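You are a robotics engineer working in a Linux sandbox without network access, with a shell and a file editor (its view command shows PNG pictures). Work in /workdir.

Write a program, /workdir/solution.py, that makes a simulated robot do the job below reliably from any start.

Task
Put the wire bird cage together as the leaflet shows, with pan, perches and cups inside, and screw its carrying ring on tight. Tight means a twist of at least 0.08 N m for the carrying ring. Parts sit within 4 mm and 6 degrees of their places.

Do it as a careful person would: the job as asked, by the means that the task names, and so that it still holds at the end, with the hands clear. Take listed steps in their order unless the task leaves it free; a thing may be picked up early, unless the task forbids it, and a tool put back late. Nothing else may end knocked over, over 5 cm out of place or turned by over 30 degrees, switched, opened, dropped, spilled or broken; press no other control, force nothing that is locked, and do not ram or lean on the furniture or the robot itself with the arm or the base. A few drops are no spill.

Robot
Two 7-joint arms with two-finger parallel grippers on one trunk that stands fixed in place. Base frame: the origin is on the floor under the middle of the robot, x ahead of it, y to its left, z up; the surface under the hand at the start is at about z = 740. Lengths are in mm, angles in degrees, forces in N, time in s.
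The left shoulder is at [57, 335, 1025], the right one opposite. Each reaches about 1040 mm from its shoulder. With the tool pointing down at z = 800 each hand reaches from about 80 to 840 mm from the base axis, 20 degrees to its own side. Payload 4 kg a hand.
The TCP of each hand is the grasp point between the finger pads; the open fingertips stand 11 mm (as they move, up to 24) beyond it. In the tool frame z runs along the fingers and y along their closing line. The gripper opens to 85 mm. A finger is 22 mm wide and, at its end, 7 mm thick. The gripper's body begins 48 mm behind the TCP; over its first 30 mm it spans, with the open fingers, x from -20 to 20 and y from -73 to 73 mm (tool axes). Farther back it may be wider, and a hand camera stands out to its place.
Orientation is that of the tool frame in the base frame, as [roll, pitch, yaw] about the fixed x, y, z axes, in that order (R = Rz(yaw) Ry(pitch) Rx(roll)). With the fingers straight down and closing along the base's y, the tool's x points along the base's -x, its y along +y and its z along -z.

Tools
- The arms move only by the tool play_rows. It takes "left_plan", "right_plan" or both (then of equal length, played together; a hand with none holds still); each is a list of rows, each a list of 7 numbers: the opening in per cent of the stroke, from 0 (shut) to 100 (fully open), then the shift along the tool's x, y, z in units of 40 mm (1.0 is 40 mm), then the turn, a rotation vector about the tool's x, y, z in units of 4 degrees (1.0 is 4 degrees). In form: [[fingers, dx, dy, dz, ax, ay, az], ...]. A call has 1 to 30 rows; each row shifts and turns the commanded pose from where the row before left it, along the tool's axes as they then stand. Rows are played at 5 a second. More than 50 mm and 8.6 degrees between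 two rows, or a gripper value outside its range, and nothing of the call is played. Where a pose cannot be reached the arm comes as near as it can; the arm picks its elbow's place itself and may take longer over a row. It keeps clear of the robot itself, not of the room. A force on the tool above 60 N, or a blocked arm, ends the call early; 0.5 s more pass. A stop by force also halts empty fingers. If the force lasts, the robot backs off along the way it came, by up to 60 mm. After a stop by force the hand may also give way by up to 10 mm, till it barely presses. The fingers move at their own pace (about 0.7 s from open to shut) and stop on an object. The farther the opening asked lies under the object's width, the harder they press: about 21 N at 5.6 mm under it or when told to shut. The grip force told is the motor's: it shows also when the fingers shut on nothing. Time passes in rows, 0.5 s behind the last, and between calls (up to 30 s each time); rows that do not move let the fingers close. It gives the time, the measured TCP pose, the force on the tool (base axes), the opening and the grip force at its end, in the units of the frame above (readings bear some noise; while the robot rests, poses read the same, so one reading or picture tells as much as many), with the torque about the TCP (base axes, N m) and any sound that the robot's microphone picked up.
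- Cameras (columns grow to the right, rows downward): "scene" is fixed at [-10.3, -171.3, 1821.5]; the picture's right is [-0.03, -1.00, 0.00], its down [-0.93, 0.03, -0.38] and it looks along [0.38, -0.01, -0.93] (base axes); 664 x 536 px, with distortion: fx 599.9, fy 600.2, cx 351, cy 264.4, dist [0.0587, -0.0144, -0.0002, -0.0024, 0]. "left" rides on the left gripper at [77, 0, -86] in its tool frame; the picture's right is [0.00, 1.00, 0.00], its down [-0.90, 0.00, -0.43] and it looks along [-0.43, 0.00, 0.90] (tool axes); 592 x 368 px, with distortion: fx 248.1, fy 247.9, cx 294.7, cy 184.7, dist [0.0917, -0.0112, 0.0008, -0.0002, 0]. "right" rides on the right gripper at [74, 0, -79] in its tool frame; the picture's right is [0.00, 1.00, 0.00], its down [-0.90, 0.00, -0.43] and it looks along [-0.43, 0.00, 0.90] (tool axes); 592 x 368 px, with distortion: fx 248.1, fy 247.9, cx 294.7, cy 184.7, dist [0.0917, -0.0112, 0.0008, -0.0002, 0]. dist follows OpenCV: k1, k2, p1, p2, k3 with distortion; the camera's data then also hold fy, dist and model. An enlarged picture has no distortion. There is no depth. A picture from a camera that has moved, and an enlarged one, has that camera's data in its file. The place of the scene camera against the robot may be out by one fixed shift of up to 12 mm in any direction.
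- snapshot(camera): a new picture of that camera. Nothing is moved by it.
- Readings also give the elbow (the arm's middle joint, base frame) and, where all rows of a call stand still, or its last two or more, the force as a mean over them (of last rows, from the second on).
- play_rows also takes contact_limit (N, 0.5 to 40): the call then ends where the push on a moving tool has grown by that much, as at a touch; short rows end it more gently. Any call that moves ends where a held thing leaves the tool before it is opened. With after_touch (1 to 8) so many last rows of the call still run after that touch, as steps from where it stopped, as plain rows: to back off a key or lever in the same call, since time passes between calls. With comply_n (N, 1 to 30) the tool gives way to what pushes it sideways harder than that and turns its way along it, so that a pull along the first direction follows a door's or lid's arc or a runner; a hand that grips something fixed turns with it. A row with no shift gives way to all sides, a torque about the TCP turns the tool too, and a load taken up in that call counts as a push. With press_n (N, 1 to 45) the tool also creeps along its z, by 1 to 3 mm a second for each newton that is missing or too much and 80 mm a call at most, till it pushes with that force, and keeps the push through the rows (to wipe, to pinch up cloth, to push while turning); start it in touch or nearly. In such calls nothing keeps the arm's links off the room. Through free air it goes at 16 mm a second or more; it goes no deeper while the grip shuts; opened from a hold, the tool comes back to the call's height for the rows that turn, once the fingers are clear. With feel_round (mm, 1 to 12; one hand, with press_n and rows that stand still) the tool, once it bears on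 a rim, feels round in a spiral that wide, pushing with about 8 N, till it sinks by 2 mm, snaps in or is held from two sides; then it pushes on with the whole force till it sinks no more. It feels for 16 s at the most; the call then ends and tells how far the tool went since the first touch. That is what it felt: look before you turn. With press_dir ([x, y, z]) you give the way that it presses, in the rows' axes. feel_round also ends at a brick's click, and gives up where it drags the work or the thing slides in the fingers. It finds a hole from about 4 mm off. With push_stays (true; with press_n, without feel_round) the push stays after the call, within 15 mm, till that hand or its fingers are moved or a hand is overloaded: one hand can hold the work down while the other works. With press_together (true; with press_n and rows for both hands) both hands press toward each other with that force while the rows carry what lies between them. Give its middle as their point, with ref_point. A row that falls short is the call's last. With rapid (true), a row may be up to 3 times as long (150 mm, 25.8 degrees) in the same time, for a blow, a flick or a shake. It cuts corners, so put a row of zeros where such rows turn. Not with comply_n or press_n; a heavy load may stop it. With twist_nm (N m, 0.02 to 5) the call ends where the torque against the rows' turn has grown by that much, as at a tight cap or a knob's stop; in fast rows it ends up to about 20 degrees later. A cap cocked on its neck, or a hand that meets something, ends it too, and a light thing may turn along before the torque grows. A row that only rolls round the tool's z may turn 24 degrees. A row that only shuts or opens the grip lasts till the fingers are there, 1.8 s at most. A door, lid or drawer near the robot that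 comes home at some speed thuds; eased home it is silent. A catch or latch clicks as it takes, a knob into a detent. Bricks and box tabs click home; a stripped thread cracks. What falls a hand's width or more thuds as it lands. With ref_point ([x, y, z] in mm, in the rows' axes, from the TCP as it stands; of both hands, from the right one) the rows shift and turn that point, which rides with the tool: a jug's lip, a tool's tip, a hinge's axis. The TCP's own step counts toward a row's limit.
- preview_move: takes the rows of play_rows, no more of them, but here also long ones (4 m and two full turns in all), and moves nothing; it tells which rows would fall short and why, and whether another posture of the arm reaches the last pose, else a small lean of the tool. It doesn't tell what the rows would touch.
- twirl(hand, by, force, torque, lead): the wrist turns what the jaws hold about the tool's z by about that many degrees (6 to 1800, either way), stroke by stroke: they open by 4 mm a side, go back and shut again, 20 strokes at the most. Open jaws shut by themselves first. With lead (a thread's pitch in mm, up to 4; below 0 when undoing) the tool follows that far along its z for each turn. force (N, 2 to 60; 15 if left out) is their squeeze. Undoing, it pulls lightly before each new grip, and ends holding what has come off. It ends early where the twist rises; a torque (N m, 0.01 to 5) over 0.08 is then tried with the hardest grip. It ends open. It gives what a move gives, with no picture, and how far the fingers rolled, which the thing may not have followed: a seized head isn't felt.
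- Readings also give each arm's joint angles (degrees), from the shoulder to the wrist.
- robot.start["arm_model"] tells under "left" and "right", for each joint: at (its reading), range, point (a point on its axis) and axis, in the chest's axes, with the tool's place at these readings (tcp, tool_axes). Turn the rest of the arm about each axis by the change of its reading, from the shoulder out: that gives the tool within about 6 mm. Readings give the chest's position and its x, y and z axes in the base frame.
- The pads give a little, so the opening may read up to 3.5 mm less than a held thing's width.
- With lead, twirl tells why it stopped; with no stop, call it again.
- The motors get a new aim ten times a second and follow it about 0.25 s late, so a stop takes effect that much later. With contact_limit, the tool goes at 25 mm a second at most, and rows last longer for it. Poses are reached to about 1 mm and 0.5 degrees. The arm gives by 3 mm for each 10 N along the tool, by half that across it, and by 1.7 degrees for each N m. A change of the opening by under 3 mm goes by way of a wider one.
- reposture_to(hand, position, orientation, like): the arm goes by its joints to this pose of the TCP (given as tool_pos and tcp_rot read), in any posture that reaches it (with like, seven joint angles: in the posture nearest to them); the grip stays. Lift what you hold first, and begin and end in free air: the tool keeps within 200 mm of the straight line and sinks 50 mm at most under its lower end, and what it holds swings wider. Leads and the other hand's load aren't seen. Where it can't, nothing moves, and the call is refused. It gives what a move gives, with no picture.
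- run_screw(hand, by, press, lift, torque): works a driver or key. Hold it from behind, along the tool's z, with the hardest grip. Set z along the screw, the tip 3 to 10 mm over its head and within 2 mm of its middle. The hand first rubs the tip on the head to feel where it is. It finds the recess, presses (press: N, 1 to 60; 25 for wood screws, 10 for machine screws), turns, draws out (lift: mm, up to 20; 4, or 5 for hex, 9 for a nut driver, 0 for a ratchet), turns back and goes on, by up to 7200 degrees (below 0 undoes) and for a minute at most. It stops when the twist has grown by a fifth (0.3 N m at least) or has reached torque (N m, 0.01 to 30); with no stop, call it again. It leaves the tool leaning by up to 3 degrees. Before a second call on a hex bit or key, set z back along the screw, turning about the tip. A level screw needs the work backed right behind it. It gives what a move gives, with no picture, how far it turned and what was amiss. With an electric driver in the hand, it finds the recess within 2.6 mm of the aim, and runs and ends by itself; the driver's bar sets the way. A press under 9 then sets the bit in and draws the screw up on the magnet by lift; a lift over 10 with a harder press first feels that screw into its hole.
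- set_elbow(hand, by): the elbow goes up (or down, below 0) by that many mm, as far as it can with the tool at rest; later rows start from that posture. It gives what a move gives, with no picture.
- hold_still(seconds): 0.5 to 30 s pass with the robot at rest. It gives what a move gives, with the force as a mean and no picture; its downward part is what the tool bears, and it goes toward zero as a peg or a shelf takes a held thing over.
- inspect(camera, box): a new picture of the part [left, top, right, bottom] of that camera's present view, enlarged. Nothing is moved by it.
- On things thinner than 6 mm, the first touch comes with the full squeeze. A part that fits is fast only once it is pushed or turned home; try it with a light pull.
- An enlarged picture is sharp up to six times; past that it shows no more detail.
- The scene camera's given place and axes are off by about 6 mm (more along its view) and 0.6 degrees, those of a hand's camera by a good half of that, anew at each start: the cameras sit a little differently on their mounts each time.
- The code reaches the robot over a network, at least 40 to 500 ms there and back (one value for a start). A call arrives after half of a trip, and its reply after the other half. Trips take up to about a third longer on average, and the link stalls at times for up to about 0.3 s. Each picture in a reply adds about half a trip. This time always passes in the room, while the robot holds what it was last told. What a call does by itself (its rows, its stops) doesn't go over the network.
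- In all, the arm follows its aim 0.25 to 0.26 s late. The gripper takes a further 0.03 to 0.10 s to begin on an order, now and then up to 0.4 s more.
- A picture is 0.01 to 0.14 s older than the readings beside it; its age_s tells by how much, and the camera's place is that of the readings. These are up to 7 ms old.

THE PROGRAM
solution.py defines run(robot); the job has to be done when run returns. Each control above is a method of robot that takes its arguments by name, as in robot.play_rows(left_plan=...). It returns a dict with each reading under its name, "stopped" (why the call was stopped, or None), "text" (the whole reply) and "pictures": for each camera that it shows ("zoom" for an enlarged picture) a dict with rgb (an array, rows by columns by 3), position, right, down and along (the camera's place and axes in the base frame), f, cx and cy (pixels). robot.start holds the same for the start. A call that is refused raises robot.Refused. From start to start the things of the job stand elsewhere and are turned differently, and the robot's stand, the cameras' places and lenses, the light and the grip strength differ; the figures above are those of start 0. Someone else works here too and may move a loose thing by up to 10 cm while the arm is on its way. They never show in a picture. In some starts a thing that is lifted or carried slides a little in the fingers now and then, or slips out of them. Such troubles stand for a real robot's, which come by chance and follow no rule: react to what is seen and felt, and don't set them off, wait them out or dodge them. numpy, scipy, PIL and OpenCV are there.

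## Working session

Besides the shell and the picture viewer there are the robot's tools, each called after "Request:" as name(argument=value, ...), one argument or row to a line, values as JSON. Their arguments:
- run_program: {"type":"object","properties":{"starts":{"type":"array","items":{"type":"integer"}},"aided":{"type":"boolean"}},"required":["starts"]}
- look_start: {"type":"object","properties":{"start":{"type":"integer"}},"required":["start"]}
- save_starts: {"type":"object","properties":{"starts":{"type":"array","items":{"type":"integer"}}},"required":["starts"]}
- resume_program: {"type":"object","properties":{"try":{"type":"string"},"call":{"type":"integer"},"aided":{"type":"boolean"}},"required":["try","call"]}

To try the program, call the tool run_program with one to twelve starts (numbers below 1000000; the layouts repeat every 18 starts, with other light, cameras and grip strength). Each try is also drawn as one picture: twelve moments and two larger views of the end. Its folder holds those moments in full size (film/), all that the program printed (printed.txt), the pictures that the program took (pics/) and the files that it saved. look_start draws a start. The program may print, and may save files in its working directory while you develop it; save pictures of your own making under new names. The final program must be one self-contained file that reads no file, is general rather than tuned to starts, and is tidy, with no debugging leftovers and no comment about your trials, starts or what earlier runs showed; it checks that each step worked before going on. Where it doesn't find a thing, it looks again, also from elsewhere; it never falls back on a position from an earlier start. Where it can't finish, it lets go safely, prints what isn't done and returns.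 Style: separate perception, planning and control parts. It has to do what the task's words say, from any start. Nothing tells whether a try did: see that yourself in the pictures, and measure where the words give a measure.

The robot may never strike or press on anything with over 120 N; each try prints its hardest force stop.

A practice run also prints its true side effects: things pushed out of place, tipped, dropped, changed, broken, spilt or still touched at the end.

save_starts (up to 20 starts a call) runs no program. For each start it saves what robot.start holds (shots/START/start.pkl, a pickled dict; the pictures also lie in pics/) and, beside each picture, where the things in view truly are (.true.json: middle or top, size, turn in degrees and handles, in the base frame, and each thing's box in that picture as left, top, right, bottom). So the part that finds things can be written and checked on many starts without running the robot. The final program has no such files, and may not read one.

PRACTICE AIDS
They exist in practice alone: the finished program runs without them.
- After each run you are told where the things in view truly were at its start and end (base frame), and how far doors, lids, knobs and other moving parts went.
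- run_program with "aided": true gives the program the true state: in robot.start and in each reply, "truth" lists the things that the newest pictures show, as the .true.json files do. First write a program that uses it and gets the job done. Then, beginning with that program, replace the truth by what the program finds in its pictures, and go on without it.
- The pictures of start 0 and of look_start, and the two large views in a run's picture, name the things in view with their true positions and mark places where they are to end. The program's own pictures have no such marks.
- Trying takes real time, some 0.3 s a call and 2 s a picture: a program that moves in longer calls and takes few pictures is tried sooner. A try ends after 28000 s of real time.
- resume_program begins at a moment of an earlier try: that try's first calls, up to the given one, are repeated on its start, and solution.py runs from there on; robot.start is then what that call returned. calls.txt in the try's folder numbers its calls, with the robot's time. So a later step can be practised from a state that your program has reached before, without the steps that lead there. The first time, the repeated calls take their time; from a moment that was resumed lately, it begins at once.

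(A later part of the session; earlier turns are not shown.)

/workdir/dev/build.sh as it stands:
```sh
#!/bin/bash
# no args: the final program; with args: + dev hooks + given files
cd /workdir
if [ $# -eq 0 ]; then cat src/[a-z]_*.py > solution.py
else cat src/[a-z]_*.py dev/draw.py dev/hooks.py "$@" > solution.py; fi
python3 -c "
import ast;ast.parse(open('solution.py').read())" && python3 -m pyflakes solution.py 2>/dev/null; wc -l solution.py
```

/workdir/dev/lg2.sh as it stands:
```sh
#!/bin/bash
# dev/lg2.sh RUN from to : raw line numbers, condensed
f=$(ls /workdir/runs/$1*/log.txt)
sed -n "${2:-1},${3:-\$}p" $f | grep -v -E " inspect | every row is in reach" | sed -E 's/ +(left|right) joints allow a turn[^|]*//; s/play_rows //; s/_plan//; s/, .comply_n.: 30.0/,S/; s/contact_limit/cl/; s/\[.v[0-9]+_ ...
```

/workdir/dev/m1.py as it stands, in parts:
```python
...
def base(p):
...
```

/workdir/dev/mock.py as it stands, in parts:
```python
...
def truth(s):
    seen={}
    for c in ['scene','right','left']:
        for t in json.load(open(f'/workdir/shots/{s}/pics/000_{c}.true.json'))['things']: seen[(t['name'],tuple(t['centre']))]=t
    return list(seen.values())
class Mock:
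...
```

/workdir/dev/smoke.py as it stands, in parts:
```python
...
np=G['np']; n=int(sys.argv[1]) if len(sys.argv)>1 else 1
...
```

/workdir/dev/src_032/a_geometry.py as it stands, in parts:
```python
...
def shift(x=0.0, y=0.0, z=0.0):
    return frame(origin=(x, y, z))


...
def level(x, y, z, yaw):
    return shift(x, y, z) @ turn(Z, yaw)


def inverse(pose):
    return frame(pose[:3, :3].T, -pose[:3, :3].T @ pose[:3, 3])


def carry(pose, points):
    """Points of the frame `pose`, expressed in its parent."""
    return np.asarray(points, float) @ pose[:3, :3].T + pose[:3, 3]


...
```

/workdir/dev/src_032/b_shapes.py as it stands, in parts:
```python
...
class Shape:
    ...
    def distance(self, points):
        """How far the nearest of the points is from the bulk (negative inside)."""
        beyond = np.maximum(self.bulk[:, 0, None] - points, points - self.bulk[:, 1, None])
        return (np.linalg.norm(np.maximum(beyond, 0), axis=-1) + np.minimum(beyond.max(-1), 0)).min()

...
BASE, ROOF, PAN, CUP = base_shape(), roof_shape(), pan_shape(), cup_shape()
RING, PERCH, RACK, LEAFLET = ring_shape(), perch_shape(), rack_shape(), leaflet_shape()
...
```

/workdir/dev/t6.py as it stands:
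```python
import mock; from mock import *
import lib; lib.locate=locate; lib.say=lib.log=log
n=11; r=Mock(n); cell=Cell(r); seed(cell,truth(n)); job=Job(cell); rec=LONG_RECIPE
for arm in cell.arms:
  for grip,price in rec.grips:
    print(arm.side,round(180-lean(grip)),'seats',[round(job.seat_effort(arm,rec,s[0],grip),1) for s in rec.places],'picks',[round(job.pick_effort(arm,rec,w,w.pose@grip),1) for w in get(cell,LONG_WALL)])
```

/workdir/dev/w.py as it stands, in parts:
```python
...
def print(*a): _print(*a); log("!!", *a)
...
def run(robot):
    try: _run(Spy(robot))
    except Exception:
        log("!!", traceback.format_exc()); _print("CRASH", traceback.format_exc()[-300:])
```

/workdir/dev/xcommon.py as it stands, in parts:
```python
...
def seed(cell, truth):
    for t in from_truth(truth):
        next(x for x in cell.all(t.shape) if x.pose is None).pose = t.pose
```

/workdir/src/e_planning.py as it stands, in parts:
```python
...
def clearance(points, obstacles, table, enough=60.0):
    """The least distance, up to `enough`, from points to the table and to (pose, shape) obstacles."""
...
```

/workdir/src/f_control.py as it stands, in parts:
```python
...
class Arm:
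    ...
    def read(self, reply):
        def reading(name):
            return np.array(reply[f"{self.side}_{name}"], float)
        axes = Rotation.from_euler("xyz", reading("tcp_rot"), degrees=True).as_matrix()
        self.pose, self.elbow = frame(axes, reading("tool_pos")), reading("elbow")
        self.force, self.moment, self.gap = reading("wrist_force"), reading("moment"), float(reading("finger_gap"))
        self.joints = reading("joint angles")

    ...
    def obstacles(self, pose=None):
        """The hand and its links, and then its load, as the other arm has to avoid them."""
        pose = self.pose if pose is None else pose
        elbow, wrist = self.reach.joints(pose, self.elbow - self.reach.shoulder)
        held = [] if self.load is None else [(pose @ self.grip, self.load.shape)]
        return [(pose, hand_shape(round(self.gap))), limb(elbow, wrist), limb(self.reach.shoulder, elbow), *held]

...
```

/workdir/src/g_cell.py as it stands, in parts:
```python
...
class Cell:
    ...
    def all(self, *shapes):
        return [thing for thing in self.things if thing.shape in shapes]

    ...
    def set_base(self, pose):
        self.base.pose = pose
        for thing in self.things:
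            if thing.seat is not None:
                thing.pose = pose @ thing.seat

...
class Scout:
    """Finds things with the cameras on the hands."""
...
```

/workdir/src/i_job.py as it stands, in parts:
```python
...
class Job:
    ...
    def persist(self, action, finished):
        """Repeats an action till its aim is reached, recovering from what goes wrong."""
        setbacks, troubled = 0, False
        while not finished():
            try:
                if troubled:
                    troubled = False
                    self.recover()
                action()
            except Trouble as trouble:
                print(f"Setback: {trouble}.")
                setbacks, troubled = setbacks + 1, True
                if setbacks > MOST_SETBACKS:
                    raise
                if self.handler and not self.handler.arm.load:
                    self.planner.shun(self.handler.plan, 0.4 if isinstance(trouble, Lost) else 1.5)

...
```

```bash
cd /workdir; for f in runs/02[0-9]_*/printed.txt runs/03*/printed.txt; do if grep -q Setback $f; then echo "$(dirname $f | cut -d/ -f2): $(grep -h 'Setback\|Giving' $f | sed 's/Setback: //' | cut -c1-60 | uniq -c | head -4 | tr -s ' ' | tr '\n' '|')"; fi; done; ls runs | wc -l
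```

```text
026_start55:  1 the pan does not sit in its place.| 1 there is no free way for the right hand.|
026_start56:  1 the right hand ended 86 mm and 5 degrees short: None.| 1 the base is not where it was.| 3 the right hand ended 116 mm and 10 degrees short: None.| 1 the right hand ended 114 mm and 10 degrees short: None.|
026_start57:  3 the perch does not go in.|
026_start59:  1 the right hand ended 77 mm and 63 degrees short: None.| 1 the left hand ended 52 mm and 32 degrees short: None.| 9 no hand can take the perch to its place.| 1 Giving up because no hand can take the perch to its place. N|
026_start61:  1 the base is not where it was.| 1 the right hand ended 66 mm and 26 degrees short: None.| 5 the perch does not go in.| 1 there is no free way for the left hand.|
026_start62:  1 the right hand ended 423 mm and 116 degrees short: None.| 1 the roof has slipped out of the fingers.| 1 the right hand ended 94 mm and 19 degrees short: None.| 1 the right hand ended 132 mm and 158 degrees short: None.|
026_start65:  1 the carrying ring has slipped out of the fingers.|
028_start74:  1 the long wall is not where it was.| 10 the ringed wall is not between the fingers.| 1 Giving up because the ringed wall is not between the fingers|
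028_start78:  1 the carrying ring has slipped out of the fingers.| 3 the carrying ring is not where it was.| 1 the carrying ring has slipped out of the fingers.|
028_start79:  3 there is no free way for the left hand.| 1 the base is not where it was.| 2 there is no free way for the left hand.|
031_start56:  9 the right hand cannot make room.| 1 the ringed wall is not where it was.| 1 Giving up because the ringed wall is not where it was. Not f|
031_start74:  6 the right hand cannot make room.| 1 the ringed wall is not where it was.| 1 the right hand cannot make room.| 2 the ringed wall cannot be found.|
033_start89:  1 the base is not where it was.| 1 the left hand ended 20 mm and 1 degrees short: None.| 1 the left hand ended 19 mm and 0 degrees short: None.| 7 the base is not where it was.|
033_start91:  1 the pan has slipped out of the fingers.| 1 the left hand was stopped: stopped in row 2 (right hand): th| 1 the right hand cannot make room.|
033_start98:  4 the perch lies where no hand can take it to its place.|
84
```

```bash
cd /workdir/dev; python3 - <<'PYEOF'
s=open('t3.py').read()
head,tail=s.split("for n in map(int,sys.argv[1:])")
open('t6.py','w').write(head+'''
import warnings; warnings.simplefilter('ignore')
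# the base is moved by up to 100 mm before the first part goes in
for n in map(int,sys.argv[1:]):
  rng=np.random.default_rng(n)
  for bearing in rng.uniform(0,90)+np.arange(0,360,90):
    t0=time.time(); r=Mock(n); out=[]
    def _survey(self):
        cell=self.cell
        seed(cell,truth(n)); self.surveyed=True
        for t in cell.things:
            if t.pose is None: t.pose={LEAFLET:level(800,-150,740,-90),RING:level(420,-720,740,30)}[t.shape]
        b=cell.base.pose; others=[(p,s) for p,s in cell.obstacles(cell.base)]
        for d in range(100,-1,-10):
            p=shift(d*np.cos(np.radians(bearing)),d*np.sin(np.radians(bearing)))@b
            if carry(p,BASE.corners)[:,0].min()>220 and clearance(carry(p,BASE.skin),others,-np.inf)>3 and all(BASE.distance(carry(inverse(p)@q,s.skin))>3 for q,s in others): break
        out.append(f'b{bearing:.0f} d{d} {p[:2,3].round()}')
        cell.set_base(p)
        if d<40: raise KeyError
    Scout.survey=_survey
    try: run(r)
    except KeyError: continue
    except Exception: traceback.print_exc()
    print(n,' '.join(out),f't={r.t:.0f}',flush=True)
''')
PYEOF
cp -r ../src ../dev/src_034; cat lib.py | head -20
export OMP_NUM_THREADS=1 OPENBLAS_NUM_THREADS=1
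nohup python3 t6.py 0 1 2 3 4 5 6 7 8 > /tmp/t6a.txt 2>&1 &
nohup python3 t6.py 9 10 11 12 13 14 15 16 17 > /tmp/t6b.txt 2>&1 &
sleep 1; cd ..; dev/build.sh dev/w.py; python3 dev/smoke.py 11 2>&1 | tail -2
```

```text
import sys,pickle,glob,time,os,json
for f in sorted(glob.glob('/workdir/src/[a-z]_*.py')): exec(compile(open(f).read(),f,'exec'))
exec(open('/workdir/dev/draw.py').read())
def sheet(ims,cols=3,out='a',scale=1):
    H=max(i.shape[0] for i in ims);W=max(i.shape[1] for i in ims)
    ims=[cv2.copyMakeBorder(i,0,H-i.shape[0],0,W-i.shape[1],0) for i in ims]
    while len(ims)%cols: ims.append(np.zeros_like(ims[0]))
    im=np.vstack([np.hstack(ims[i:i+cols]) for i in range(0,len(ims),cols)])
    if scale!=1: im=cv2.resize(im,None,fx=scale,fy=scale,interpolation=cv2.INTER_AREA)
    cv2.imwrite(f'/workdir/view/{out}.png',im)
NOM=frame(Rotation.from_rotvec([-19.98,-20.0,88.37],degrees=True).as_matrix(),[76.8,0,-86.1])
def oldv(run,pats,cam,mount=NOM):
    out=[]
    for p in pats:
        for f in sorted(glob.glob(f'/workdir/runs/{run}/{p}*.pkl')):
            d=pickle.load(open(f,'rb')); p_,R=d['tool'][cam]; T=frame(R,p_)
            v=View(d,T@mount,[(T,hand_shape(85))]); v.name=os.path.basename(f)[:-4]; v.tool=T; out.append(v)
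    return out
def load_view(run,name):
    d=pickle.load(open(glob.glob(f'/workdir/runs/{run}*/views/{name}.pkl')[0],'rb'))
2241 solution.py
smoke ended 380 calls 540 s
```

Request:
run_program(
  starts=[89,98,100,101,102,103,104,105,106,107,108,109],
)

```text
start 89: the program ran to its end; ended at 702 s after 385 calls; force stops 0; side effects: none; picture: runs/034_start89/film.png
truly, at the start (base frame, mm): cage base middle [568.0, -165.0, 818.0], turned -88.0 degrees; tin pan middle [427.0, -435.0, 758.0], turned -90.0 degrees; cage roof middle [600.0, -445.0, 791.0], turned -90.0 degrees; long cage wall middle [650.0, 162.0, 819.0], turned -88.0 degrees; long cage wall middle [580.0, 160.0, 819.0], turned -88.0 degrees; ringed cage wall middle [502.0, 158.0, 817.0], turned -88.0 degrees; cage door wall middle [406.0, 155.0, 819.0], turned -88.0 degrees; wooden perch middle [440.0, 49.0, 764.0], turned -88.0 degrees; blue feed cup middle [623.0, -664.0, 756.0], turned -63.0 degrees; wooden perch middle [441.0, 6.0, 764.0], turned -88.0 degrees; blue feed cup middle [404.0, -249.0, 756.0], turned 29.0 degrees; carrying ring middle [432.0, -649.0, 765.0], turned -37.0 degrees; parts board middle [518.0, 123.0, 755.0], turned -88.0 degrees; parts board middle [525.0, -470.0, 744.0], turned -90.0 degrees
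truly, at the end (base frame, mm): cage base middle [569.0, -164.0, 818.0], turned -88.0 degrees; tin pan middle [568.0, -165.0, 763.0], turned -88.0 degrees; cage roof middle [570.0, -164.0, 930.0], turned -88.0 degrees; long cage wall middle [502.0, -166.0, 824.0], turned -88.0 degrees; long cage wall middle [635.0, -162.0, 824.0], turned 92.0 degrees; ringed cage wall middle [566.0, -84.0, 824.0], turned -178.0 degrees; cage door wall middle [573.0, -264.0, 824.0], turned 2.0 degrees; wooden perch middle [567.0, -124.0, 846.0], turned -88.0 degrees; blue feed cup middle [537.0, -88.0, 855.0], turned -12.0 degrees; wooden perch middle [572.0, -204.0, 846.0], turned -88.0 degrees; blue feed cup middle [596.0, -85.0, 855.0], turned -6.0 degrees; carrying ring middle [570.0, -164.0, 990.0], turned -72.0 degrees; leaflet middle [873.0, -120.0, 873.0], turned -87.0 degrees; parts board middle [518.0, 123.0, 755.0], turned -88.0 degrees; parts board middle [525.0, -470.0, 744.0], turned -90.0 degrees
Setback: play_rows was refused: row 1 steps farther than a row can; nothing moved.
Setback: the right hand cannot make room.
Setback: the right hand cannot make room.
Setback: the right hand cannot make room.
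Setback: the right hand cannot make room.
Setback: the right hand cannot make room.
Setback: the right hand cannot make room.
Setback: the right hand cannot make room.
Setback: the right hand cannot make room.
Setback: the right hand cannot make room.
Giving up because the right hand cannot make room. Not fitted: carrying ring.

start 98: the program ran to its end; ended at 838 s after 471 calls; force stops 0; side effects: none; picture: runs/034_start98/film.png
truly, at the start (base frame, mm): cage base middle [463.0, -165.0, 818.0], turned 169.0 degrees; tin pan middle [346.0, -440.0, 758.0], turned -93.0 degrees; cage roof middle [518.0, -460.0, 791.0], turned -93.0 degrees; long cage wall middle [551.0, 177.0, 819.0], turned -82.0 degrees; long cage wall middle [481.0, 168.0, 819.0], turned -82.0 degrees; ringed cage wall middle [404.0, 158.0, 817.0], turned -82.0 degrees; cage door wall middle [309.0, 145.0, 819.0], turned -82.0 degrees; wooden perch middle [353.0, 43.0, 764.0], turned -82.0 degrees; blue feed cup middle [245.0, -566.0, 756.0], turned -23.0 degrees; wooden perch middle [358.0, 0.0, 764.0], turned -82.0 degrees; blue feed cup middle [387.0, -648.0, 756.0], turned 55.0 degrees; carrying ring middle [436.0, -706.0, 765.0], turned 39.0 degrees; parts board middle [423.0, 125.0, 755.0], turned -82.0 degrees; leaflet middle [770.0, -184.0, 873.0], turned -95.0 degrees; parts board middle [442.0, -481.0, 744.0], turned -93.0 degrees
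truly, at the end (base frame, mm): cage base middle [463.0, -163.0, 818.0], turned 169.0 degrees; tin pan middle [465.0, -163.0, 763.0], turned -11.0 degrees; cage roof middle [463.0, -163.0, 930.0], turned -12.0 degrees; long cage wall middle [450.0, -228.0, 824.0], turned -11.0 degrees; long cage wall middle [476.0, -98.0, 824.0], turned 169.0 degrees; ringed cage wall middle [384.0, -147.0, 824.0], turned -101.0 degrees; cage door wall middle [561.0, -183.0, 824.0], turned 79.0 degrees; wooden perch middle [502.0, -172.0, 846.0], turned 169.0 degrees; blue feed cup middle [394.0, -118.0, 855.0], turned -55.0 degrees; wooden perch middle [424.0, -155.0, 846.0], turned 169.0 degrees; blue feed cup middle [381.0, -178.0, 855.0], turned -52.0 degrees; carrying ring middle [463.0, -163.0, 989.0], turned -71.0 degrees; parts board middle [442.0, -481.0, 744.0], turned -93.0 degrees
Setback: the pan cannot be got at.
Setback: the roof is not where it was.

start 100: the program ran to its end; ended at 812 s after 390 calls; force stops 0; side effects: none; picture: runs/034_start100/film.png
truly, at the start (base frame, mm): cage base middle [383.0, -172.0, 818.0], turned 101.0 degrees; tin pan middle [327.0, -435.0, 758.0], turned -90.0 degrees; cage roof middle [500.0, -445.0, 791.0], turned -90.0 degrees; long cage wall middle [562.0, 186.0, 819.0], turned -86.0 degrees; long cage wall middle [492.0, 181.0, 819.0], turned -86.0 degrees; ringed cage wall middle [415.0, 176.0, 817.0], turned -86.0 degrees; cage door wall middle [319.0, 169.0, 819.0], turned -86.0 degrees; wooden perch middle [357.0, 64.0, 764.0], turned -86.0 degrees; blue feed cup middle [535.0, -667.0, 756.0], turned 1.0 degrees; wooden perch middle [360.0, 21.0, 764.0], turned -86.0 degrees; blue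 feed cup middle [296.0, -601.0, 765.0], turned 61.0 degrees; parts board middle [431.0, 142.0, 755.0], turned -86.0 degrees; leaflet middle [762.0, -196.0, 873.0], turned -100.0 degrees; parts board middle [425.0, -470.0, 744.0], turned -90.0 degrees
truly, at the end (base frame, mm): cage base middle [383.0, -171.0, 818.0], turned 101.0 degrees; tin pan middle [384.0, -172.0, 763.0], turned -79.0 degrees; cage roof middle [384.0, -170.0, 930.0], turned -79.0 degrees; long cage wall middle [319.0, -184.0, 824.0], turned -79.0 degrees; long cage wall middle [449.0, -159.0, 824.0], turned 101.0 degrees; ringed cage wall middle [368.0, -93.0, 824.0], turned -169.0 degrees; cage door wall middle [403.0, -269.0, 824.0], turned 11.0 degrees; wooden perch middle [376.0, -132.0, 846.0], turned -79.0 degrees; blue feed cup middle [339.0, -101.0, 855.0], turned 88.0 degrees; wooden perch middle [392.0, -210.0, 846.0], turned -79.0 degrees; blue feed cup middle [397.0, -90.0, 855.0], turned 145.0 degrees; carrying ring middle [384.0, -170.0, 989.0], turned 116.0 degrees; parts board middle [425.0, -470.0, 744.0], turned -90.0 degrees

start 101: the program ran to its end; ended at 1547 s after 778 calls; force stops 0; side effects: none; picture: runs/034_start101/film.png
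truly, at the start (base frame, mm): cage base middle [481.0, -165.0, 818.0], turned 32.0 degrees; tin pan middle [439.0, -465.0, 758.0], turned -84.0 degrees; cage roof middle [612.0, -457.0, 791.0], turned -84.0 degrees; long cage wall middle [660.0, 167.0, 819.0], turned -90.0 degrees; long cage wall middle [590.0, 166.0, 819.0], turned -90.0 degrees; ringed cage wall middle [512.0, 166.0, 817.0], turned -90.0 degrees; cage door wall middle [416.0, 165.0, 819.0], turned -90.0 degrees; wooden perch middle [447.0, 58.0, 764.0], turned -90.0 degrees; blue feed cup middle [659.0, -605.0, 765.0], turned -141.0 degrees; wooden perch middle [447.0, 15.0, 764.0], turned -90.0 degrees; blue feed cup middle [446.0, -642.0, 765.0], turned -160.0 degrees; carrying ring middle [384.0, -700.0, 748.0], turned -171.0 degrees; parts board middle [527.0, 131.0, 755.0], turned -90.0 degrees; parts board middle [540.0, -489.0, 744.0], turned -84.0 degrees; leaflet middle [869.0, -170.0, 873.0], turned -98.0 degrees
truly, at the end (base frame, mm): cage base middle [487.0, -204.0, 818.0], turned 24.0 degrees; tin pan middle [486.0, -202.0, 763.0], turned -156.0 degrees; cage roof middle [488.0, 105.0, 809.0], turned 57.0 degrees; long cage wall middle [513.0, -265.0, 824.0], turned 24.0 degrees; long cage wall middle [461.0, -143.0, 824.0], turned -156.0 degrees; ringed cage wall middle [413.0, -236.0, 824.0], turned -66.0 degrees; cage door wall middle [578.0, -164.0, 824.0], turned 114.0 degrees; wooden perch middle [524.0, -188.0, 846.0], turned -156.0 degrees; blue feed cup middle [404.0, -206.0, 855.0], turned -60.0 degrees; wooden perch middle [450.0, -220.0, 846.0], turned -156.0 degrees; blue feed cup middle [428.0, -261.0, 855.0], turned -111.0 degrees; carrying ring middle [448.0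, 133.0, 767.0], turned -144.0 degrees; parts board middle [540.0, -489.0, 744.0], turned -84.0 degrees
Setback: the carrying ring does not go onto the stud.
Setback: the base is not where it was.
Setback: the base is not where it was.
Setback: the carrying ring is not where it was.
Setback: the carrying ring is not where it was.
Setback: the carrying ring cannot be found.
Setback: the carrying ring cannot be found.
Setback: the carrying ring cannot be found.
Setback: the carrying ring cannot be found.
Setback: the carrying ring cannot be found.
Giving up because the carrying ring cannot be found. Not fitted: carrying ring.

start 102: the program ran to its end; ended at 742 s after 394 calls; force stops 0; side effects: none; picture: runs/034_start102/film.png
truly, at the start (base frame, mm): cage base middle [404.0, -102.0, 818.0], turned -170.0 degrees; tin pan middle [392.0, -346.0, 758.0], turned -94.0 degrees; cage roof middle [564.0, -368.0, 791.0], turned -94.0 degrees; long cage wall middle [604.0, 206.0, 819.0], turned -93.0 degrees; long cage wall middle [534.0, 210.0, 819.0], turned -93.0 degrees; ringed cage wall middle [456.0, 215.0, 817.0], turned -93.0 degrees; cage door wall middle [361.0, 220.0, 819.0], turned -93.0 degrees; wooden perch middle [385.0, 112.0, 764.0], turned -93.0 degrees; blue feed cup middle [372.0, -513.0, 765.0], turned -8.0 degrees; wooden perch middle [382.0, 69.0, 764.0], turned -93.0 degrees; blue feed cup middle [603.0, -657.0, 756.0], turned -29.0 degrees; carrying ring middle [503.0, -654.0, 765.0], turned -136.0 degrees; parts board middle [469.0, 179.0, 755.0], turned -93.0 degrees; parts board middle [488.0, -387.0, 744.0], turned -94.0 degrees; leaflet middle [824.0, -85.0, 873.0], turned -98.0 degrees
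truly, at the end (base frame, mm): cage base middle [404.0, -102.0, 818.0], turned -170.0 degrees; tin pan middle [404.0, -102.0, 763.0], turned 10.0 degrees; cage roof middle [404.0, -101.0, 930.0], turned 9.0 degrees; long cage wall middle [416.0, -167.0, 824.0], turned 10.0 degrees; long cage wall middle [393.0, -37.0, 824.0], turned -170.0 degrees; ringed cage wall middle [325.0, -115.0, 824.0], turned -80.0 degrees; cage door wall middle [503.0, -85.0, 824.0], turned 100.0 degrees; wooden perch middle [444.0, -96.0, 846.0], turned -170.0 degrees; blue feed cup middle [334.0, -144.0, 855.0], turned 55.0 degrees; wooden perch middle [365.0, -108.0, 846.0], turned -170.0 degrees; blue feed cup middle [324.0, -85.0, 855.0], turned 52.0 degrees; carrying ring middle [404.0, -101.0, 989.0], turned -50.0 degrees; parts board middle [488.0, -387.0, 744.0], turned -94.0 degrees

start 103: the program ran to its end; ended at 862 s after 427 calls; force stops 0; side effects: none; picture: runs/034_start103/film.png
truly, at the start (base frame, mm): cage base middle [376.0, -190.0, 818.0], turned -179.0 degrees; tin pan middle [294.0, -395.0, 758.0], turned 86.0 degrees; cage roof middle [488.0, -447.0, 791.0], turned -94.0 degrees; long cage wall middle [577.0, 149.0, 819.0], turned -92.0 degrees; long cage wall middle [507.0, 151.0, 819.0], turned -92.0 degrees; ringed cage wall middle [429.0, 153.0, 817.0], turned -92.0 degrees; cage door wall middle [334.0, 156.0, 819.0], turned -92.0 degrees; wooden perch middle [361.0, 48.0, 764.0], turned -92.0 degrees; blue feed cup middle [416.0, -637.0, 757.0], turned 153.0 degrees; wooden perch middle [360.0, 5.0, 764.0], turned -92.0 degrees; blue feed cup middle [655.0, -675.0, 756.0], turned -173.0 degrees; carrying ring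 middle [292.0, -521.0, 774.0], turned 76.0 degrees; parts board middle [443.0, 118.0, 755.0], turned -92.0 degrees; parts board middle [411.0, -467.0, 744.0], turned -94.0 degrees; leaflet middle [759.0, -192.0, 873.0], turned -91.0 degrees
truly, at the end (base frame, mm): cage base middle [380.0, -190.0, 818.0], turned -179.0 degrees; tin pan middle [380.0, -190.0, 763.0], turned -179.0 degrees; cage roof middle [381.0, -189.0, 930.0], turned 0.0 degrees; long cage wall middle [380.0, -124.0, 824.0], turned -179.0 degrees; long cage wall middle [381.0, -256.0, 824.0], turned 1.0 degrees; ringed cage wall middle [300.0, -191.0, 824.0], turned -89.0 degrees; cage door wall middle [480.0, -188.0, 824.0], turned 91.0 degrees; wooden perch middle [420.0, -189.0, 846.0], turned -179.0 degrees; blue feed cup middle [304.0, -221.0, 855.0], turned 180.0 degrees; wooden perch middle [341.0, -192.0, 846.0], turned -179.0 degrees; blue feed cup middle [303.0, -161.0, 855.0], turned -110.0 degrees; carrying ring middle [381.0, -189.0, 989.0], turned 105.0 degrees; parts board middle [411.0, -467.0, 744.0], turned -94.0 degrees

start 104: the program ran to its end; ended at 755 s after 423 calls; force stops 0; side effects: none; picture: runs/034_start104/film.png
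truly, at the start (base frame, mm): cage base middle [369.0, -164.0, 818.0], turned -23.0 degrees; tin pan middle [322.0, -435.0, 758.0], turned -87.0 degrees; cage roof middle [495.0, -436.0, 791.0], turned -87.0 degrees; long cage wall middle [568.0, 154.0, 819.0], turned -91.0 degrees; long cage wall middle [498.0, 155.0, 819.0], turned -91.0 degrees; ringed cage wall middle [420.0, 156.0, 817.0], turned -91.0 degrees; cage door wall middle [324.0, 158.0, 819.0], turned -91.0 degrees; wooden perch middle [352.0, 51.0, 764.0], turned -91.0 degrees; blue feed cup middle [314.0, -700.0, 756.0], turned -143.0 degrees; wooden perch middle [351.0, 8.0, 764.0], turned -91.0 degrees; carrying ring middle [559.0, -637.0, 765.0], turned -159.0 degrees; parts board middle [434.0, 121.0, 755.0], turned -91.0 degrees; leaflet middle [757.0, -166.0, 873.0], turned -87.0 degrees; parts board middle [422.0, -465.0, 744.0], turned -87.0 degrees
truly, at the end (base frame, mm): cage base middle [370.0, -164.0, 818.0], turned -23.0 degrees; tin pan middle [368.0, -164.0, 763.0], turned -24.0 degrees; cage roof middle [370.0, -165.0, 930.0], turned -24.0 degrees; long cage wall middle [396.0, -104.0, 824.0], turned 157.0 degrees; long cage wall middle [344.0, -226.0, 824.0], turned -23.0 degrees; ringed cage wall middle [296.0, -133.0, 824.0], turned -113.0 degrees; cage door wall middle [462.0, -204.0, 824.0], turned 67.0 degrees; wooden perch middle [407.0, -180.0, 846.0], turned 157.0 degrees; blue feed cup middle [287.0, -162.0, 855.0], turned -41.0 degrees; wooden perch middle [333.0, -148.0, 846.0], turned -23.0 degrees; blue feed cup middle [310.0, -107.0, 855.0], turned 98.0 degrees; carrying ring middle [370.0, -165.0, 989.0], turned -68.0 degrees; parts board middle [422.0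, -465.0, 744.0], turned -87.0 degrees
Setback: the cup is not between the fingers.

start 105: the program ran to its end; ended at 1848 s after 730 calls; force stops 0; side effects: cage base is still touched; picture: runs/034_start105/film.png
truly, at the start (base frame, mm): cage base middle [443.0, -68.0, 818.0], turned -84.0 degrees; tin pan middle [298.0, -383.0, 758.0], turned -80.0 degrees; cage roof middle [570.0, -447.0, 791.0], turned 153.0 degrees; long cage wall middle [558.0, 272.0, 819.0], turned -91.0 degrees; long cage wall middle [488.0, 272.0, 819.0], turned -91.0 degrees; ringed cage wall middle [410.0, 273.0, 817.0], turned -91.0 degrees; cage door wall middle [314.0, 274.0, 819.0], turned -91.0 degrees; wooden perch middle [343.0, 167.0, 764.0], turned -91.0 degrees; blue feed cup middle [326.0, -619.0, 756.0], turned 81.0 degrees; wooden perch middle [342.0, 124.0, 764.0], turned -91.0 degrees; blue feed cup middle [292.0, -111.0, 756.0], turned 82.0 degrees; carrying ring middle [505.0, -612.0, 765.0], turned -123.0 degrees; parts board middle [424.0, 238.0, 755.0], turned -91.0 degrees; leaflet middle [729.0, -41.0, 873.0], turned -96.0 degrees; parts board middle [425.0, -370.0, 744.0], turned -90.0 degrees
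truly, at the end (base frame, mm): cage base middle [214.0, -40.0, 818.0], turned -172.0 degrees; tin pan middle [218.0, -60.0, 763.0], turned -171.0 degrees; cage roof middle [576.0, -465.0, 791.0], turned 157.0 degrees; long cage wall middle [184.0, 20.0, 763.0], turned -77.0 degrees; long cage wall middle [204.0, 25.0, 837.0], turned -172.0 degrees; ringed cage wall middle [410.0, 273.0, 817.0], turned -91.0 degrees; cage door wall middle [314.0, 274.0, 819.0], turned -91.0 degrees; wooden perch middle [343.0, 167.0, 764.0], turned -91.0 degrees; blue feed cup middle [326.0, -619.0, 756.0], turned 81.0 degrees; wooden perch middle [342.0, 124.0, 764.0], turned -91.0 degrees; carrying ring middle [505.0, -612.0, 765.0], turned -123.0 degrees; parts board middle [426.0, -398.0, 744.0], turned -87.0 degrees
Setback: the pan does not sit in its place.
Setback: the base is not where it was.
Setback: the long wall does not sit in its place.
Setback: the long wall has slipped out of the fingers.
Setback: the long wall cannot be found.
Setback: the long wall cannot be found.
Setback: the long wall cannot be found.
Setback: the long wall cannot be found.
Setback: the long wall cannot be found.
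Setback: the long wall cannot be found.
Setback: the long wall cannot be found.
Giving up because the long wall cannot be found. Not fitted: door wall, ringed wall, long wall, perch, perch, roof, cup, cup, carrying ring.

start 106: the program ran to its end; ended at 913 s after 429 calls; force stops 0; side effects: none; picture: runs/034_start106/film.png
truly, at the start (base frame, mm): cage base middle [461.0, -170.0, 818.0], turned -90.0 degrees; tin pan middle [328.0, -378.0, 758.0], turned -177.0 degrees; cage roof middle [519.0, -426.0, 791.0], turned -89.0 degrees; long cage wall middle [565.0, 156.0, 819.0], turned -95.0 degrees; long cage wall middle [495.0, 162.0, 819.0], turned -95.0 degrees; ringed cage wall middle [418.0, 169.0, 817.0], turned -95.0 degrees; cage door wall middle [322.0, 177.0, 819.0], turned -95.0 degrees; wooden perch middle [343.0, 68.0, 764.0], turned -95.0 degrees; blue feed cup middle [264.0, -584.0, 757.0], turned -107.0 degrees; wooden perch middle [340.0, 25.0, 764.0], turned -95.0 degrees; blue feed cup middle [316.0, -656.0, 756.0], turned 84.0 degrees; carrying ring middle [494.0, -698.0, 765.0], turned -4.0 degrees; parts board middle [429.0, 133.0, 755.0], turned -95.0 degrees; parts board middle [445.0, -453.0, 744.0], turned -89.0 degrees; leaflet middle [745.0, -138.0, 873.0], turned -88.0 degrees
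truly, at the end (base frame, mm): cage base middle [461.0, -170.0, 818.0], turned -90.0 degrees; tin pan middle [461.0, -170.0, 763.0], turned -90.0 degrees; cage roof middle [461.0, -170.0, 930.0], turned -90.0 degrees; long cage wall middle [395.0, -170.0, 824.0], turned -90.0 degrees; long cage wall middle [527.0, -170.0, 824.0], turned 90.0 degrees; ringed cage wall middle [461.0, -251.0, 824.0], turned 0.0 degrees; cage door wall middle [461.0, -71.0, 824.0], turned -180.0 degrees; wooden perch middle [462.0, -130.0, 846.0], turned -90.0 degrees; blue feed cup middle [431.0, -249.0, 855.0], turned 160.0 degrees; wooden perch middle [462.0, -210.0, 846.0], turned -90.0 degrees; blue feed cup middle [491.0, -248.0, 855.0], turned 142.0 degrees; carrying ring middle [461.0, -170.0, 989.0], turned 105.0 degrees; parts board middle [445.0, -453.0, 744.0], turned -89.0 degrees

start 107: the program ran to its end; ended at 1705 s after 800 calls; force stops 0; side effects: cage roof on the floor; picture: runs/034_start107/film.png
truly, at the start (base frame, mm): cage base middle [568.0, -165.0, 818.0], turned -88.0 degrees; tin pan middle [427.0, -435.0, 758.0], turned -90.0 degrees; cage roof middle [600.0, -445.0, 791.0], turned -90.0 degrees; long cage wall middle [650.0, 162.0, 819.0], turned -88.0 degrees; long cage wall middle [580.0, 160.0, 819.0], turned -88.0 degrees; ringed cage wall middle [502.0, 158.0, 817.0], turned -88.0 degrees; cage door wall middle [406.0, 155.0, 819.0], turned -88.0 degrees; wooden perch middle [440.0, 49.0, 764.0], turned -88.0 degrees; blue feed cup middle [623.0, -664.0, 756.0], turned -63.0 degrees; wooden perch middle [441.0, 6.0, 764.0], turned -88.0 degrees; blue feed cup middle [404.0, -249.0, 756.0], turned 29.0 degrees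; carrying ring middle [432.0, -649.0, 765.0], turned -37.0 degrees; parts board middle [525.0, -470.0, 744.0], turned -90.0 degrees; parts board middle [518.0, 123.0, 755.0], turned -88.0 degrees; leaflet middle [873.0, -120.0, 873.0], turned -87.0 degrees
truly, at the end (base frame, mm): cage base middle [602.0, -187.0, 818.0], turned -73.0 degrees; tin pan middle [601.0, -187.0, 763.0], turned -73.0 degrees; cage roof middle [540.0, -1384.0, 42.0], turned 65.0 degrees; long cage wall middle [539.0, -207.0, 824.0], turned -73.0 degrees; long cage wall middle [665.0, -167.0, 824.0], turned 107.0 degrees; ringed cage wall middle [578.0, -110.0, 824.0], turned -163.0 degrees; cage door wall middle [632.0, -282.0, 824.0], turned 17.0 degrees; wooden perch middle [592.0, -148.0, 846.0], turned -73.0 degrees; blue feed cup middle [551.0, -122.0, 855.0], turned 7.0 degrees; wooden perch middle [614.0, -225.0, 846.0], turned -73.0 degrees; blue feed cup middle [608.0, -105.0, 855.0], turned 8.0 degrees; carrying ring middle [540.0, -1384.0, 106.0], turned 159.0 degrees; parts board middle [525.0, -470.0, 744.0], turned -90.0 degrees
Setback: the carrying ring does not go onto the stud.
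Setback: the carrying ring does not go onto the stud.
Setback: the base is not where it was.
Setback: the carrying ring is not where it was.
Setback: the carrying ring cannot be found.
Setback: the carrying ring cannot be found.
Setback: the carrying ring cannot be found.
Setback: the carrying ring cannot be found.
Setback: the carrying ring cannot be found.
Setback: the carrying ring cannot be found.
Giving up because the carrying ring cannot be found. Not fitted: carrying ring.

start 108: the program ran to its end; ended at 829 s after 414 calls; force stops 0; side effects: none; picture: runs/034_start108/film.png
truly, at the start (base frame, mm): cage base middle [468.0, -182.0, 818.0], turned -94.0 degrees; tin pan middle [327.0, -435.0, 758.0], turned -90.0 degrees; cage roof middle [534.0, -520.0, 791.0], turned -175.0 degrees; long cage wall middle [568.0, 143.0, 819.0], turned -98.0 degrees; long cage wall middle [499.0, 152.0, 819.0], turned -98.0 degrees; ringed cage wall middle [422.0, 163.0, 817.0], turned -98.0 degrees; cage door wall middle [327.0, 175.0, 819.0], turned -98.0 degrees; wooden perch middle [342.0, 65.0, 764.0], turned -98.0 degrees; wooden perch middle [336.0, 23.0, 764.0], turned -98.0 degrees; blue feed cup middle [285.0, -187.0, 756.0], turned -51.0 degrees; carrying ring middle [538.0, -713.0, 765.0], turned 26.0 degrees; parts board middle [431.0, 126.0, 755.0], turned -98.0 degrees; leaflet middle [738.0, -155.0, 873.0], turned -87.0 degrees; parts board middle [425.0, -470.0, 744.0], turned -90.0 degrees
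truly, at the end (base frame, mm): cage base middle [468.0, -181.0, 818.0], turned -94.0 degrees; tin pan middle [467.0, -181.0, 763.0], turned -94.0 degrees; cage roof middle [468.0, -181.0, 930.0], turned -94.0 degrees; long cage wall middle [402.0, -176.0, 824.0], turned -94.0 degrees; long cage wall middle [534.0, -185.0, 824.0], turned 86.0 degrees; ringed cage wall middle [463.0, -261.0, 824.0], turned -4.0 degrees; cage door wall middle [475.0, -81.0, 824.0], turned 176.0 degrees; wooden perch middle [471.0, -141.0, 846.0], turned -94.0 degrees; blue feed cup middle [433.0, -256.0, 855.0], turned -139.0 degrees; wooden perch middle [466.0, -221.0, 846.0], turned -94.0 degrees; blue feed cup middle [494.0, -259.0, 855.0], turned -79.0 degrees; carrying ring middle [468.0, -181.0, 989.0], turned -64.0 degrees; parts board middle [425.0, -470.0, 744.0], turned -90.0 degrees

start 109: the program ran to its end; ended at 789 s after 402 calls; force stops 0; side effects: none; picture: runs/034_start109/film.png
truly, at the start (base frame, mm): cage base middle [532.0, -153.0, 818.0], turned -174.0 degrees; tin pan middle [377.0, -385.0, 758.0], turned -90.0 degrees; cage roof middle [550.0, -395.0, 791.0], turned -90.0 degrees; long cage wall middle [604.0, 208.0, 819.0], turned -95.0 degrees; long cage wall middle [534.0, 214.0, 819.0], turned -95.0 degrees; ringed cage wall middle [457.0, 222.0, 817.0], turned -95.0 degrees; cage door wall middle [361.0, 231.0, 819.0], turned -95.0 degrees; wooden perch middle [381.0, 121.0, 764.0], turned -95.0 degrees; blue feed cup middle [341.0, -618.0, 756.0], turned -104.0 degrees; wooden perch middle [377.0, 78.0, 764.0], turned -95.0 degrees; blue feed cup middle [365.0, -529.0, 765.0], turned -165.0 degrees; carrying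 ring middle [651.0, -609.0, 765.0], turned 166.0 degrees; parts board middle [467.0, 185.0, 755.0], turned -95.0 degrees; leaflet middle [795.0, -148.0, 873.0], turned -89.0 degrees; parts board middle [475.0, -420.0, 744.0], turned -90.0 degrees
truly, at the end (base frame, mm): cage base middle [532.0, -153.0, 818.0], turned -174.0 degrees; tin pan middle [531.0, -152.0, 763.0], turned 7.0 degrees; cage roof middle [533.0, -152.0, 930.0], turned 6.0 degrees; long cage wall middle [540.0, -219.0, 824.0], turned 6.0 degrees; long cage wall middle [525.0, -88.0, 824.0], turned -174.0 degrees; ringed cage wall middle [612.0, -144.0, 824.0], turned 96.0 degrees; cage door wall middle [433.0, -164.0, 824.0], turned -84.0 degrees; wooden perch middle [572.0, -149.0, 846.0], turned -173.0 degrees; blue feed cup middle [613.0, -175.0, 855.0], turned -44.0 degrees; wooden perch middle [492.0, -158.0, 846.0], turned -173.0 degrees; blue feed cup middle [606.0, -114.0, 855.0], turned -107.0 degrees; carrying ring middle [533.0, -152.0, 989.0], turned -68.0 degrees; parts board middle [475.0, -420.0, 744.0], turned -90.0 degrees
```

```bash
cd /workdir; cat /tmp/t6a.txt /tmp/t6b.txt | cut -c1-260 | sed 's/Setback: //g' | grep '\[[a-zA-Z]' | head -30; cat /tmp/t6a.txt /tmp/t6b.txt | wc -l; for s in 89 101 107; do echo == $s; n=$(grep -n 'screw_on' runs/034_start$s/log.txt | head -1 | cut -d: -f1); W=200 dev/lg2.sh 034_start$s $n $((n+34)) | awk '{print} /^!!/{c++} c>=2{exit}'; done
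```

```text
4 b265 d100 [ 534. -294.] [the pan lies where no hand can take it to its place.] [find] [the pan lies where no hand can take it to its place.] [find] [the pan lies where no hand can take it to its place.] [find] [the pan lie
17 b346 d100 [ 665. -189.] pan:r1/1.2 long:r3/1.0 [the long wall lies where no hand can take it to its place.] [find] [the long wall lies where no hand can take it to its place.] [find] [the long wall lies where no hand can take it t
44
== 89
>> screw_on cpu 137
343 588.6 {right: 24}  r [567.0, -161.9, 1035.1] [179.8, -0.2, 107.3] F[-0.6, 0.1, -0.8] gap 4.0
  fit 117 RING q=0.79 n=154 [ 567.07 -162.31  995.86] yaw -72.48 lean 1.48 moved [-0.3  -0.2   0.86 -0.34  1.5   0.44] c344r
  fit 118 RING q=0.80 n=155 [ 567.02 -161.99  996.61] yaw -72.47 lean 1.14 moved [-0.63 -0.16  1.61 -0.19  1.18  0.45] c344r
  fit 119 RING q=0.79 n=154 [ 567.   -161.98  996.77] yaw -72.32 lean 0.81 moved [-5.49 -0.2   2.25 -0.25 12.83  0.66] c344r
  fit 120 RING q=0.81 n=152 [ 567.06 -162.26  995.79] yaw -72.28 lean 1.91 moved [  4.7   -0.18   1.4   -0.38 -10.07   0.57] c344r
  fit 121 RING q=0.79 n=150 [ 567.08 -162.36  995.72] yaw -72.20 lean 1.62 moved [-0.22 -0.23  6.72 -0.42  1.63  0.72] c344r
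  fit 122 RING q=0.72 n=170 [ 566.88 -160.89  992.85] yaw -72.93 lean 10.55 moved [-6.09 -0.01  4.51  0.06  1.51  0.02] c344r
  fit 123 RING q=0.70 n=159 [ 564.52 -154.06  984.51] yaw -72.18 lean 14.16 moved [-2.6  -0.22 -5.54 -0.27  2.21  0.68] c344r
  fit 124 ROOF q=0.83 n=1144 [ 567.66 -163.64  890.51] yaw 92.22 lean 0.25 moved [-0.07  0.09  1.67  0.19 -0.12 -0.14] c345r
346 591.1 {right: 2,S}  r [567.4, -162.6, 1021.0] [179.6, 0.7, 107.3] F[0.3, 0.0, -0.1] gap 4.0
347 592.3 {right: 3,S, cl: 3}  r [567.6, -163.0, 1012.0] [179.7, 0.6, 107.3] F[1.6, 0.3, 0.7] gap 4.0 STOP r3 touch
348 593.7 {right: 4, press_n: 5}  r [567.6, -163.0, 1011.9] [179.6, 0.6, 107.3] F[-0.1, -0.4, 4.7] gap 4.0
349 599.0 {right: 18, press_n: 5, twist_nm: 0.15}  r [568.2, -164.6, 1011.5] [179.8, 2.0, -72.5] F[-1.0, -0.2, 4.1] gap 4.0
## stroke 5.79 [-1.  -0.2  4.1] [-0.1  -0.11  0.03] 4.0
350 600.6 {right: 1}  r [568.0, -164.5, 1011.3] [179.8, 2.0, -72.5] F[0.9, 0.2, -0.2] gap 50.3
351 603.8 {right: 9}  r [567.0, -161.6, 1009.8] [179.5, 0.8, 107.5] F[0.2, -0.7, 1.0] gap 50.3
352 605.2 {right: 1}  r [567.0, -161.4, 1010.3] [179.7, 0.8, 107.5] F[0.5, -0.3, 2.9] gap 3.9
353 610.5 {right: 18, press_n: 5, twist_nm: 0.15}  r [568.5, -166.0, 1009.9] [-179.7, 2.2, -73.1] F[-1.1, -2.0, 5.6] gap 3.9
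## stroke 5.44 [-1.1 -2.   5.6] [-0.01  0.13  0.02] 3.9
354 612.0 {right: 1}  r [568.6, -166.2, 1009.5] [-179.9, 2.3, -73.1] F[0.7, -0.2, 0.8] gap 50.4
355 615.5 {right: 9}  r [567.1, -160.6, 1006.3] [179.6, 0.5, 107.2] F[0.2, 0.2, 0.1] gap 50.4
356 616.9 {right: 1}  r [567.0, -160.4, 1009.5] [179.5, 0.5, 107.3] F[1.2, 0.3, 4.6] gap 4.1
357 622.1 {right: 18, press_n: 5, twist_nm: 0.15}  r [569.4, -167.6, 1009.1] [-179.9, 1.7, -72.8] F[2.2, 0.5, 3.6] gap 4.1
## stroke 5.12 [2.2 0.5 3.6] [-0.12 -0.02  0.03] 4.1
358 623.8 {right: 1}  r [569.0, -167.9, 1009.0] [-180.0, 1.6, -72.8] F[0.3, 0.1, 0.4] gap 50.4
359 627.2 {right: 9}  r [568.1, -161.5, 1005.8] [179.5, 0.6, 107.3] F[0.7, 0.3, 0.4] gap 50.4
360 628.6 {right: 1}  r [567.7, -160.2, 1009.0] [179.6, 0.6, 107.3] F[-1.4, -0.4, 6.9] gap 4.2
361 634.0 {right: 18, press_n: 5, twist_nm: 0.15}  r [570.4, -168.3, 1008.7] [-179.8, 1.6, -72.9] F[-0.7, 1.1, 5.9] gap 4.2
## stroke 4.89 [-0.7  1.1  5.9] [-0.09  0.07  0.01] 4.2
362 635.6 {right: 1}  r [570.2, -168.1, 1008.7] [-179.9, 1.5, -72.8] F[0.3, 0.7, 0.1] gap 49.9
363 639.1 {right: 9}  r [568.8, -161.7, 1005.0] [179.8, 0.5, 107.3] F[-0.2, 0.4, -0.2] gap 49.9
== 101
>> screw_on cpu 138
379 733.8 {right: 18}  r [481.8, -165.2, 1034.1] [179.8, -0.2, 107.2] F[0.6, -0.7, -0.6] gap 3.7
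  fit 120 RING q=0.73 n=164 [ 481.11 -163.3   996.81] yaw -72.39 lean 1.80 moved [-1.66 -0.54  1.27 -1.1   1.49  0.39] c380r
  fit 121 RING q=0.78 n=163 [ 480.92 -162.82  998.06] yaw -71.50 lean 1.69 moved [-2.17 -0.58  2.52 -1.46  0.95  1.27] c380r
  fit 122 RING q=0.71 n=142 [ 482.99 -167.41 1003.19] yaw -71.18 lean 15.99 moved [-0.53  0.05  7.47 -0.16 -3.97  1.56] c380r
  fit 123 RING q=0.77 n=158 [ 480.97 -163.25  996.36] yaw -72.73 lean 3.03 moved [ 3.03 -0.66  0.89  0.74 -9.05  0.06] c380r
  fit 124 RING q=0.79 n=165 [ 481.   -163.06  997.47] yaw -71.35 lean 1.87 moved [-1.89 -0.58  7.93 -1.54  1.16  1.43] c380r
  fit 125 RING q=0.66 n=177 [ 480.37 -159.26  994.96] yaw -71.29 lean 2.85 moved [-9.35 -0.07  7.08 -0.15  9.19  1.52] c380r
  fit 126 RING q=0.67 n=171 [ 477.76 -152.17  991.94] yaw -71.28 lean 15.46 moved [-8.56 -0.45  0.04 -1.25  3.45  1.42] c380r
  fit 127 ROOF q=0.90 n=1174 [ 480.92 -164.36  890.36] yaw -148.13 lean 0.21 moved [-0.41  0.06  1.42  0.32 -0.29 -0.25] c381r
382 737.4 {right: 2,S}  r [480.9, -165.1, 1018.9] [179.0, 1.0, 106.7] F[-0.3, -0.7, -0.3] gap 3.7
383 738.7 {right: 3,S, cl: 3}  r [480.6, -164.9, 1013.6] [179.4, 0.9, 106.7] F[1.3, -0.7, -0.2] gap 3.7 STOP r3 touch
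384 740.3 {right: 4, press_n: 5}  r [480.7, -164.7, 1013.5] [179.3, 0.9, 106.7] F[0.0, -0.9, 4.2] gap 3.7
385 746.2 {right: 3, press_n: 4, feel_round: 2.5}  r [481.3, -163.9, 1013.3] [179.5, 1.0, 106.7] F[0.4, -0.4, -0.6] gap 3.7 STOP r3 it sank and bears again, or is held from two sides; the commanded po
!! Setback: the carrying ring does not go onto the stud.
>> recover cpu 141
386 747.6 {right: 3,S}  r [481.7, -163.3, 1033.9] [179.3, 1.0, 106.7] F[0.9, 0.5, -1.6] gap 3.7
>> screw_on cpu 141
388 749.0 {right: 1}  r [480.8, -165.0, 1033.4] [178.8, 1.4, 106.7] F[0.2, -0.2, -1.9] gap 3.7
  fit 128 RING q=0.87 n=161 [ 481.02 -163.47  996.45] yaw -71.98 lean 0.23 moved [-0.42  0.11  0.37 -0.16  0.21  0.89] c389r
  fit 129 ROOF q=0.58 n=1180 [ 480.64 -167.93  889.88] yaw -148.51 lean 0.25 moved [ 2.13  2.87 -0.5  -0.42  0.09 -0.38] c390r
!! Setback: the base is not where it was.
== 107
>> screw_on cpu 138
346 710.5 {right: 24}  r [566.6, -161.2, 1032.5] [-179.5, -0.2, 107.1] F[0.4, 0.0, -1.0] gap 3.8
  fit 116 RING q=0.79 n=154 [ 566.25 -161.21  995.  ] yaw -71.98 lean 1.95 moved [-0.87 -0.55  1.9  -1.44  0.29  0.92] c347r
  fit 117 RING q=0.91 n=166 [ 565.5  -158.06 1001.64] yaw -71.61 lean 2.55 moved [-4.08 -0.4   8.55 -0.77 -2.12  1.25] c347r
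  fit 118 RING q=0.89 n=165 [ 565.54 -158.42 1000.99] yaw -71.48 lean 2.62 moved [-7.1  -0.47  8.88 -0.84  9.93  1.47] c347r
  fit 119 RING q=0.86 n=159 [ 565.83 -159.76  997.93] yaw -71.54 lean 1.83 moved [  1.73  -0.55   4.94  -1.46 -12.16   1.21] c347r
  fit 120 RING q=0.84 n=164 [ 565.17 -156.79  988.95] yaw -71.06 lean 4.51 moved [-5.39 -0.23  1.87 -0.11  4.55  1.87] c347r
  fit 121 RING q=0.71 n=112 [ 570.3  -170.35  992.62] yaw -71.47 lean 17.44 moved [ 4.95  0.65  3.88  1.22 -5.34  1.27] c347r
  fit 122 RING q=0.79 n=143 [ 568.65 -165.79  985.36] yaw -71.42 lean 2.28 moved [ 9.55  0.48 -0.12  0.44 -9.63  1.54] c347r
  fit 123 ROOF q=0.86 n=1140 [ 567.72 -165.23  890.18] yaw 92.12 lean 0.11 moved [-2.43 -0.04  1.57  0.06 -0.01 -0.13] c348r
349 714.5 {right: 3,S}  r [568.2, -168.6, 1014.3] [179.1, -2.4, 106.4] F[-0.2, 0.2, 3.0] gap 3.8
350 715.6 {right: 1,S}  r [568.2, -168.9, 1014.3] [179.0, -2.5, 106.4] F[-2.2, 1.2, 5.8] gap 3.8
351 716.8 {right: 1,S}  r [568.3, -169.7, 1014.2] [178.8, -2.8, 106.3] F[-2.9, 0.9, 10.9] gap 3.8
352 717.9 {right: 1,S}  r [568.3, -169.9, 1014.1] [178.7, -2.9, 106.3] F[-2.7, 2.4, 13.3] gap 3.8
353 719.0 {right: 1,S}  r [568.8, -169.4, 1014.2] [179.5, -2.4, 105.9] F[-4.1, 0.5, 16.7] gap 3.8
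354 720.1 {right: 1,S}  r [568.8, -169.6, 1014.2] [179.2, -2.5, 105.9] F[-3.0, 1.2, 19.6] gap 3.8
355 721.2 {right: 1,S}  r [568.8, -169.7, 1014.2] [179.1, -2.5, 105.9] F[-3.4, 0.5, 24.6] gap 3.8
356 722.3 {right: 1,S}  r [569.0, -169.6, 1014.1] [179.1, -2.5, 105.9] F[-4.5, -0.5, 28.9] gap 3.8
357 723.5 {right: 3,S, cl: 3}  r [570.6, -169.7, 1014.1] [178.9, -2.5, 105.8] F[-0.6, -0.5, 0.2] gap 3.8 STOP r2 touch
358 725.2 {right: 4, press_n: 5}  r [570.1, -169.5, 1014.0] [178.8, -2.5, 105.9] F[-0.5, -0.2, 4.3] gap 3.8
359 735.7 {right: 3, press_n: 4, feel_round: 2.5}  r [567.7, -163.9, 1011.3] [-179.9, -2.1, 105.6] F[0.6, 1.0, 0.9] gap 3.8 STOP r3 it sank and bears again, or is held from two sides; the commanded po
!! Setback: the carrying ring does not go onto the stud.
>> recover cpu 140
360 737.2 {right: 3,S}  r [567.4, -164.3, 1031.2] [-179.8, -2.1, 105.6] F[0.4, -0.3, -1.9] gap 3.8
>> screw_on cpu 140
362 738.7 {right: 1}  r [568.7, -169.0, 1026.1] [179.6, -2.5, 105.7] F[0.1, 0.7, -1.5] gap 3.8
  fit 124 RING q=0.94 n=159 [ 567.92 -164.63  996.21] yaw -73.05 lean 0.72 moved [ 0.14  0.06  0.81  0.1  -0.77 -0.  ] c363r
  fit 125 ROOF q=0.61 n=1141 [ 568.08 -165.89  891.18] yaw 92.32 lean 0.90 moved [-0.67 -0.33  1.01  0.29 -0.82  0.2 ] c364r
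365 741.7 {right: 2,S}  r [569.7, -172.7, 1015.2] [179.4, -4.1, 106.2] F[0.1, 0.4, 3.1] gap 3.8
```

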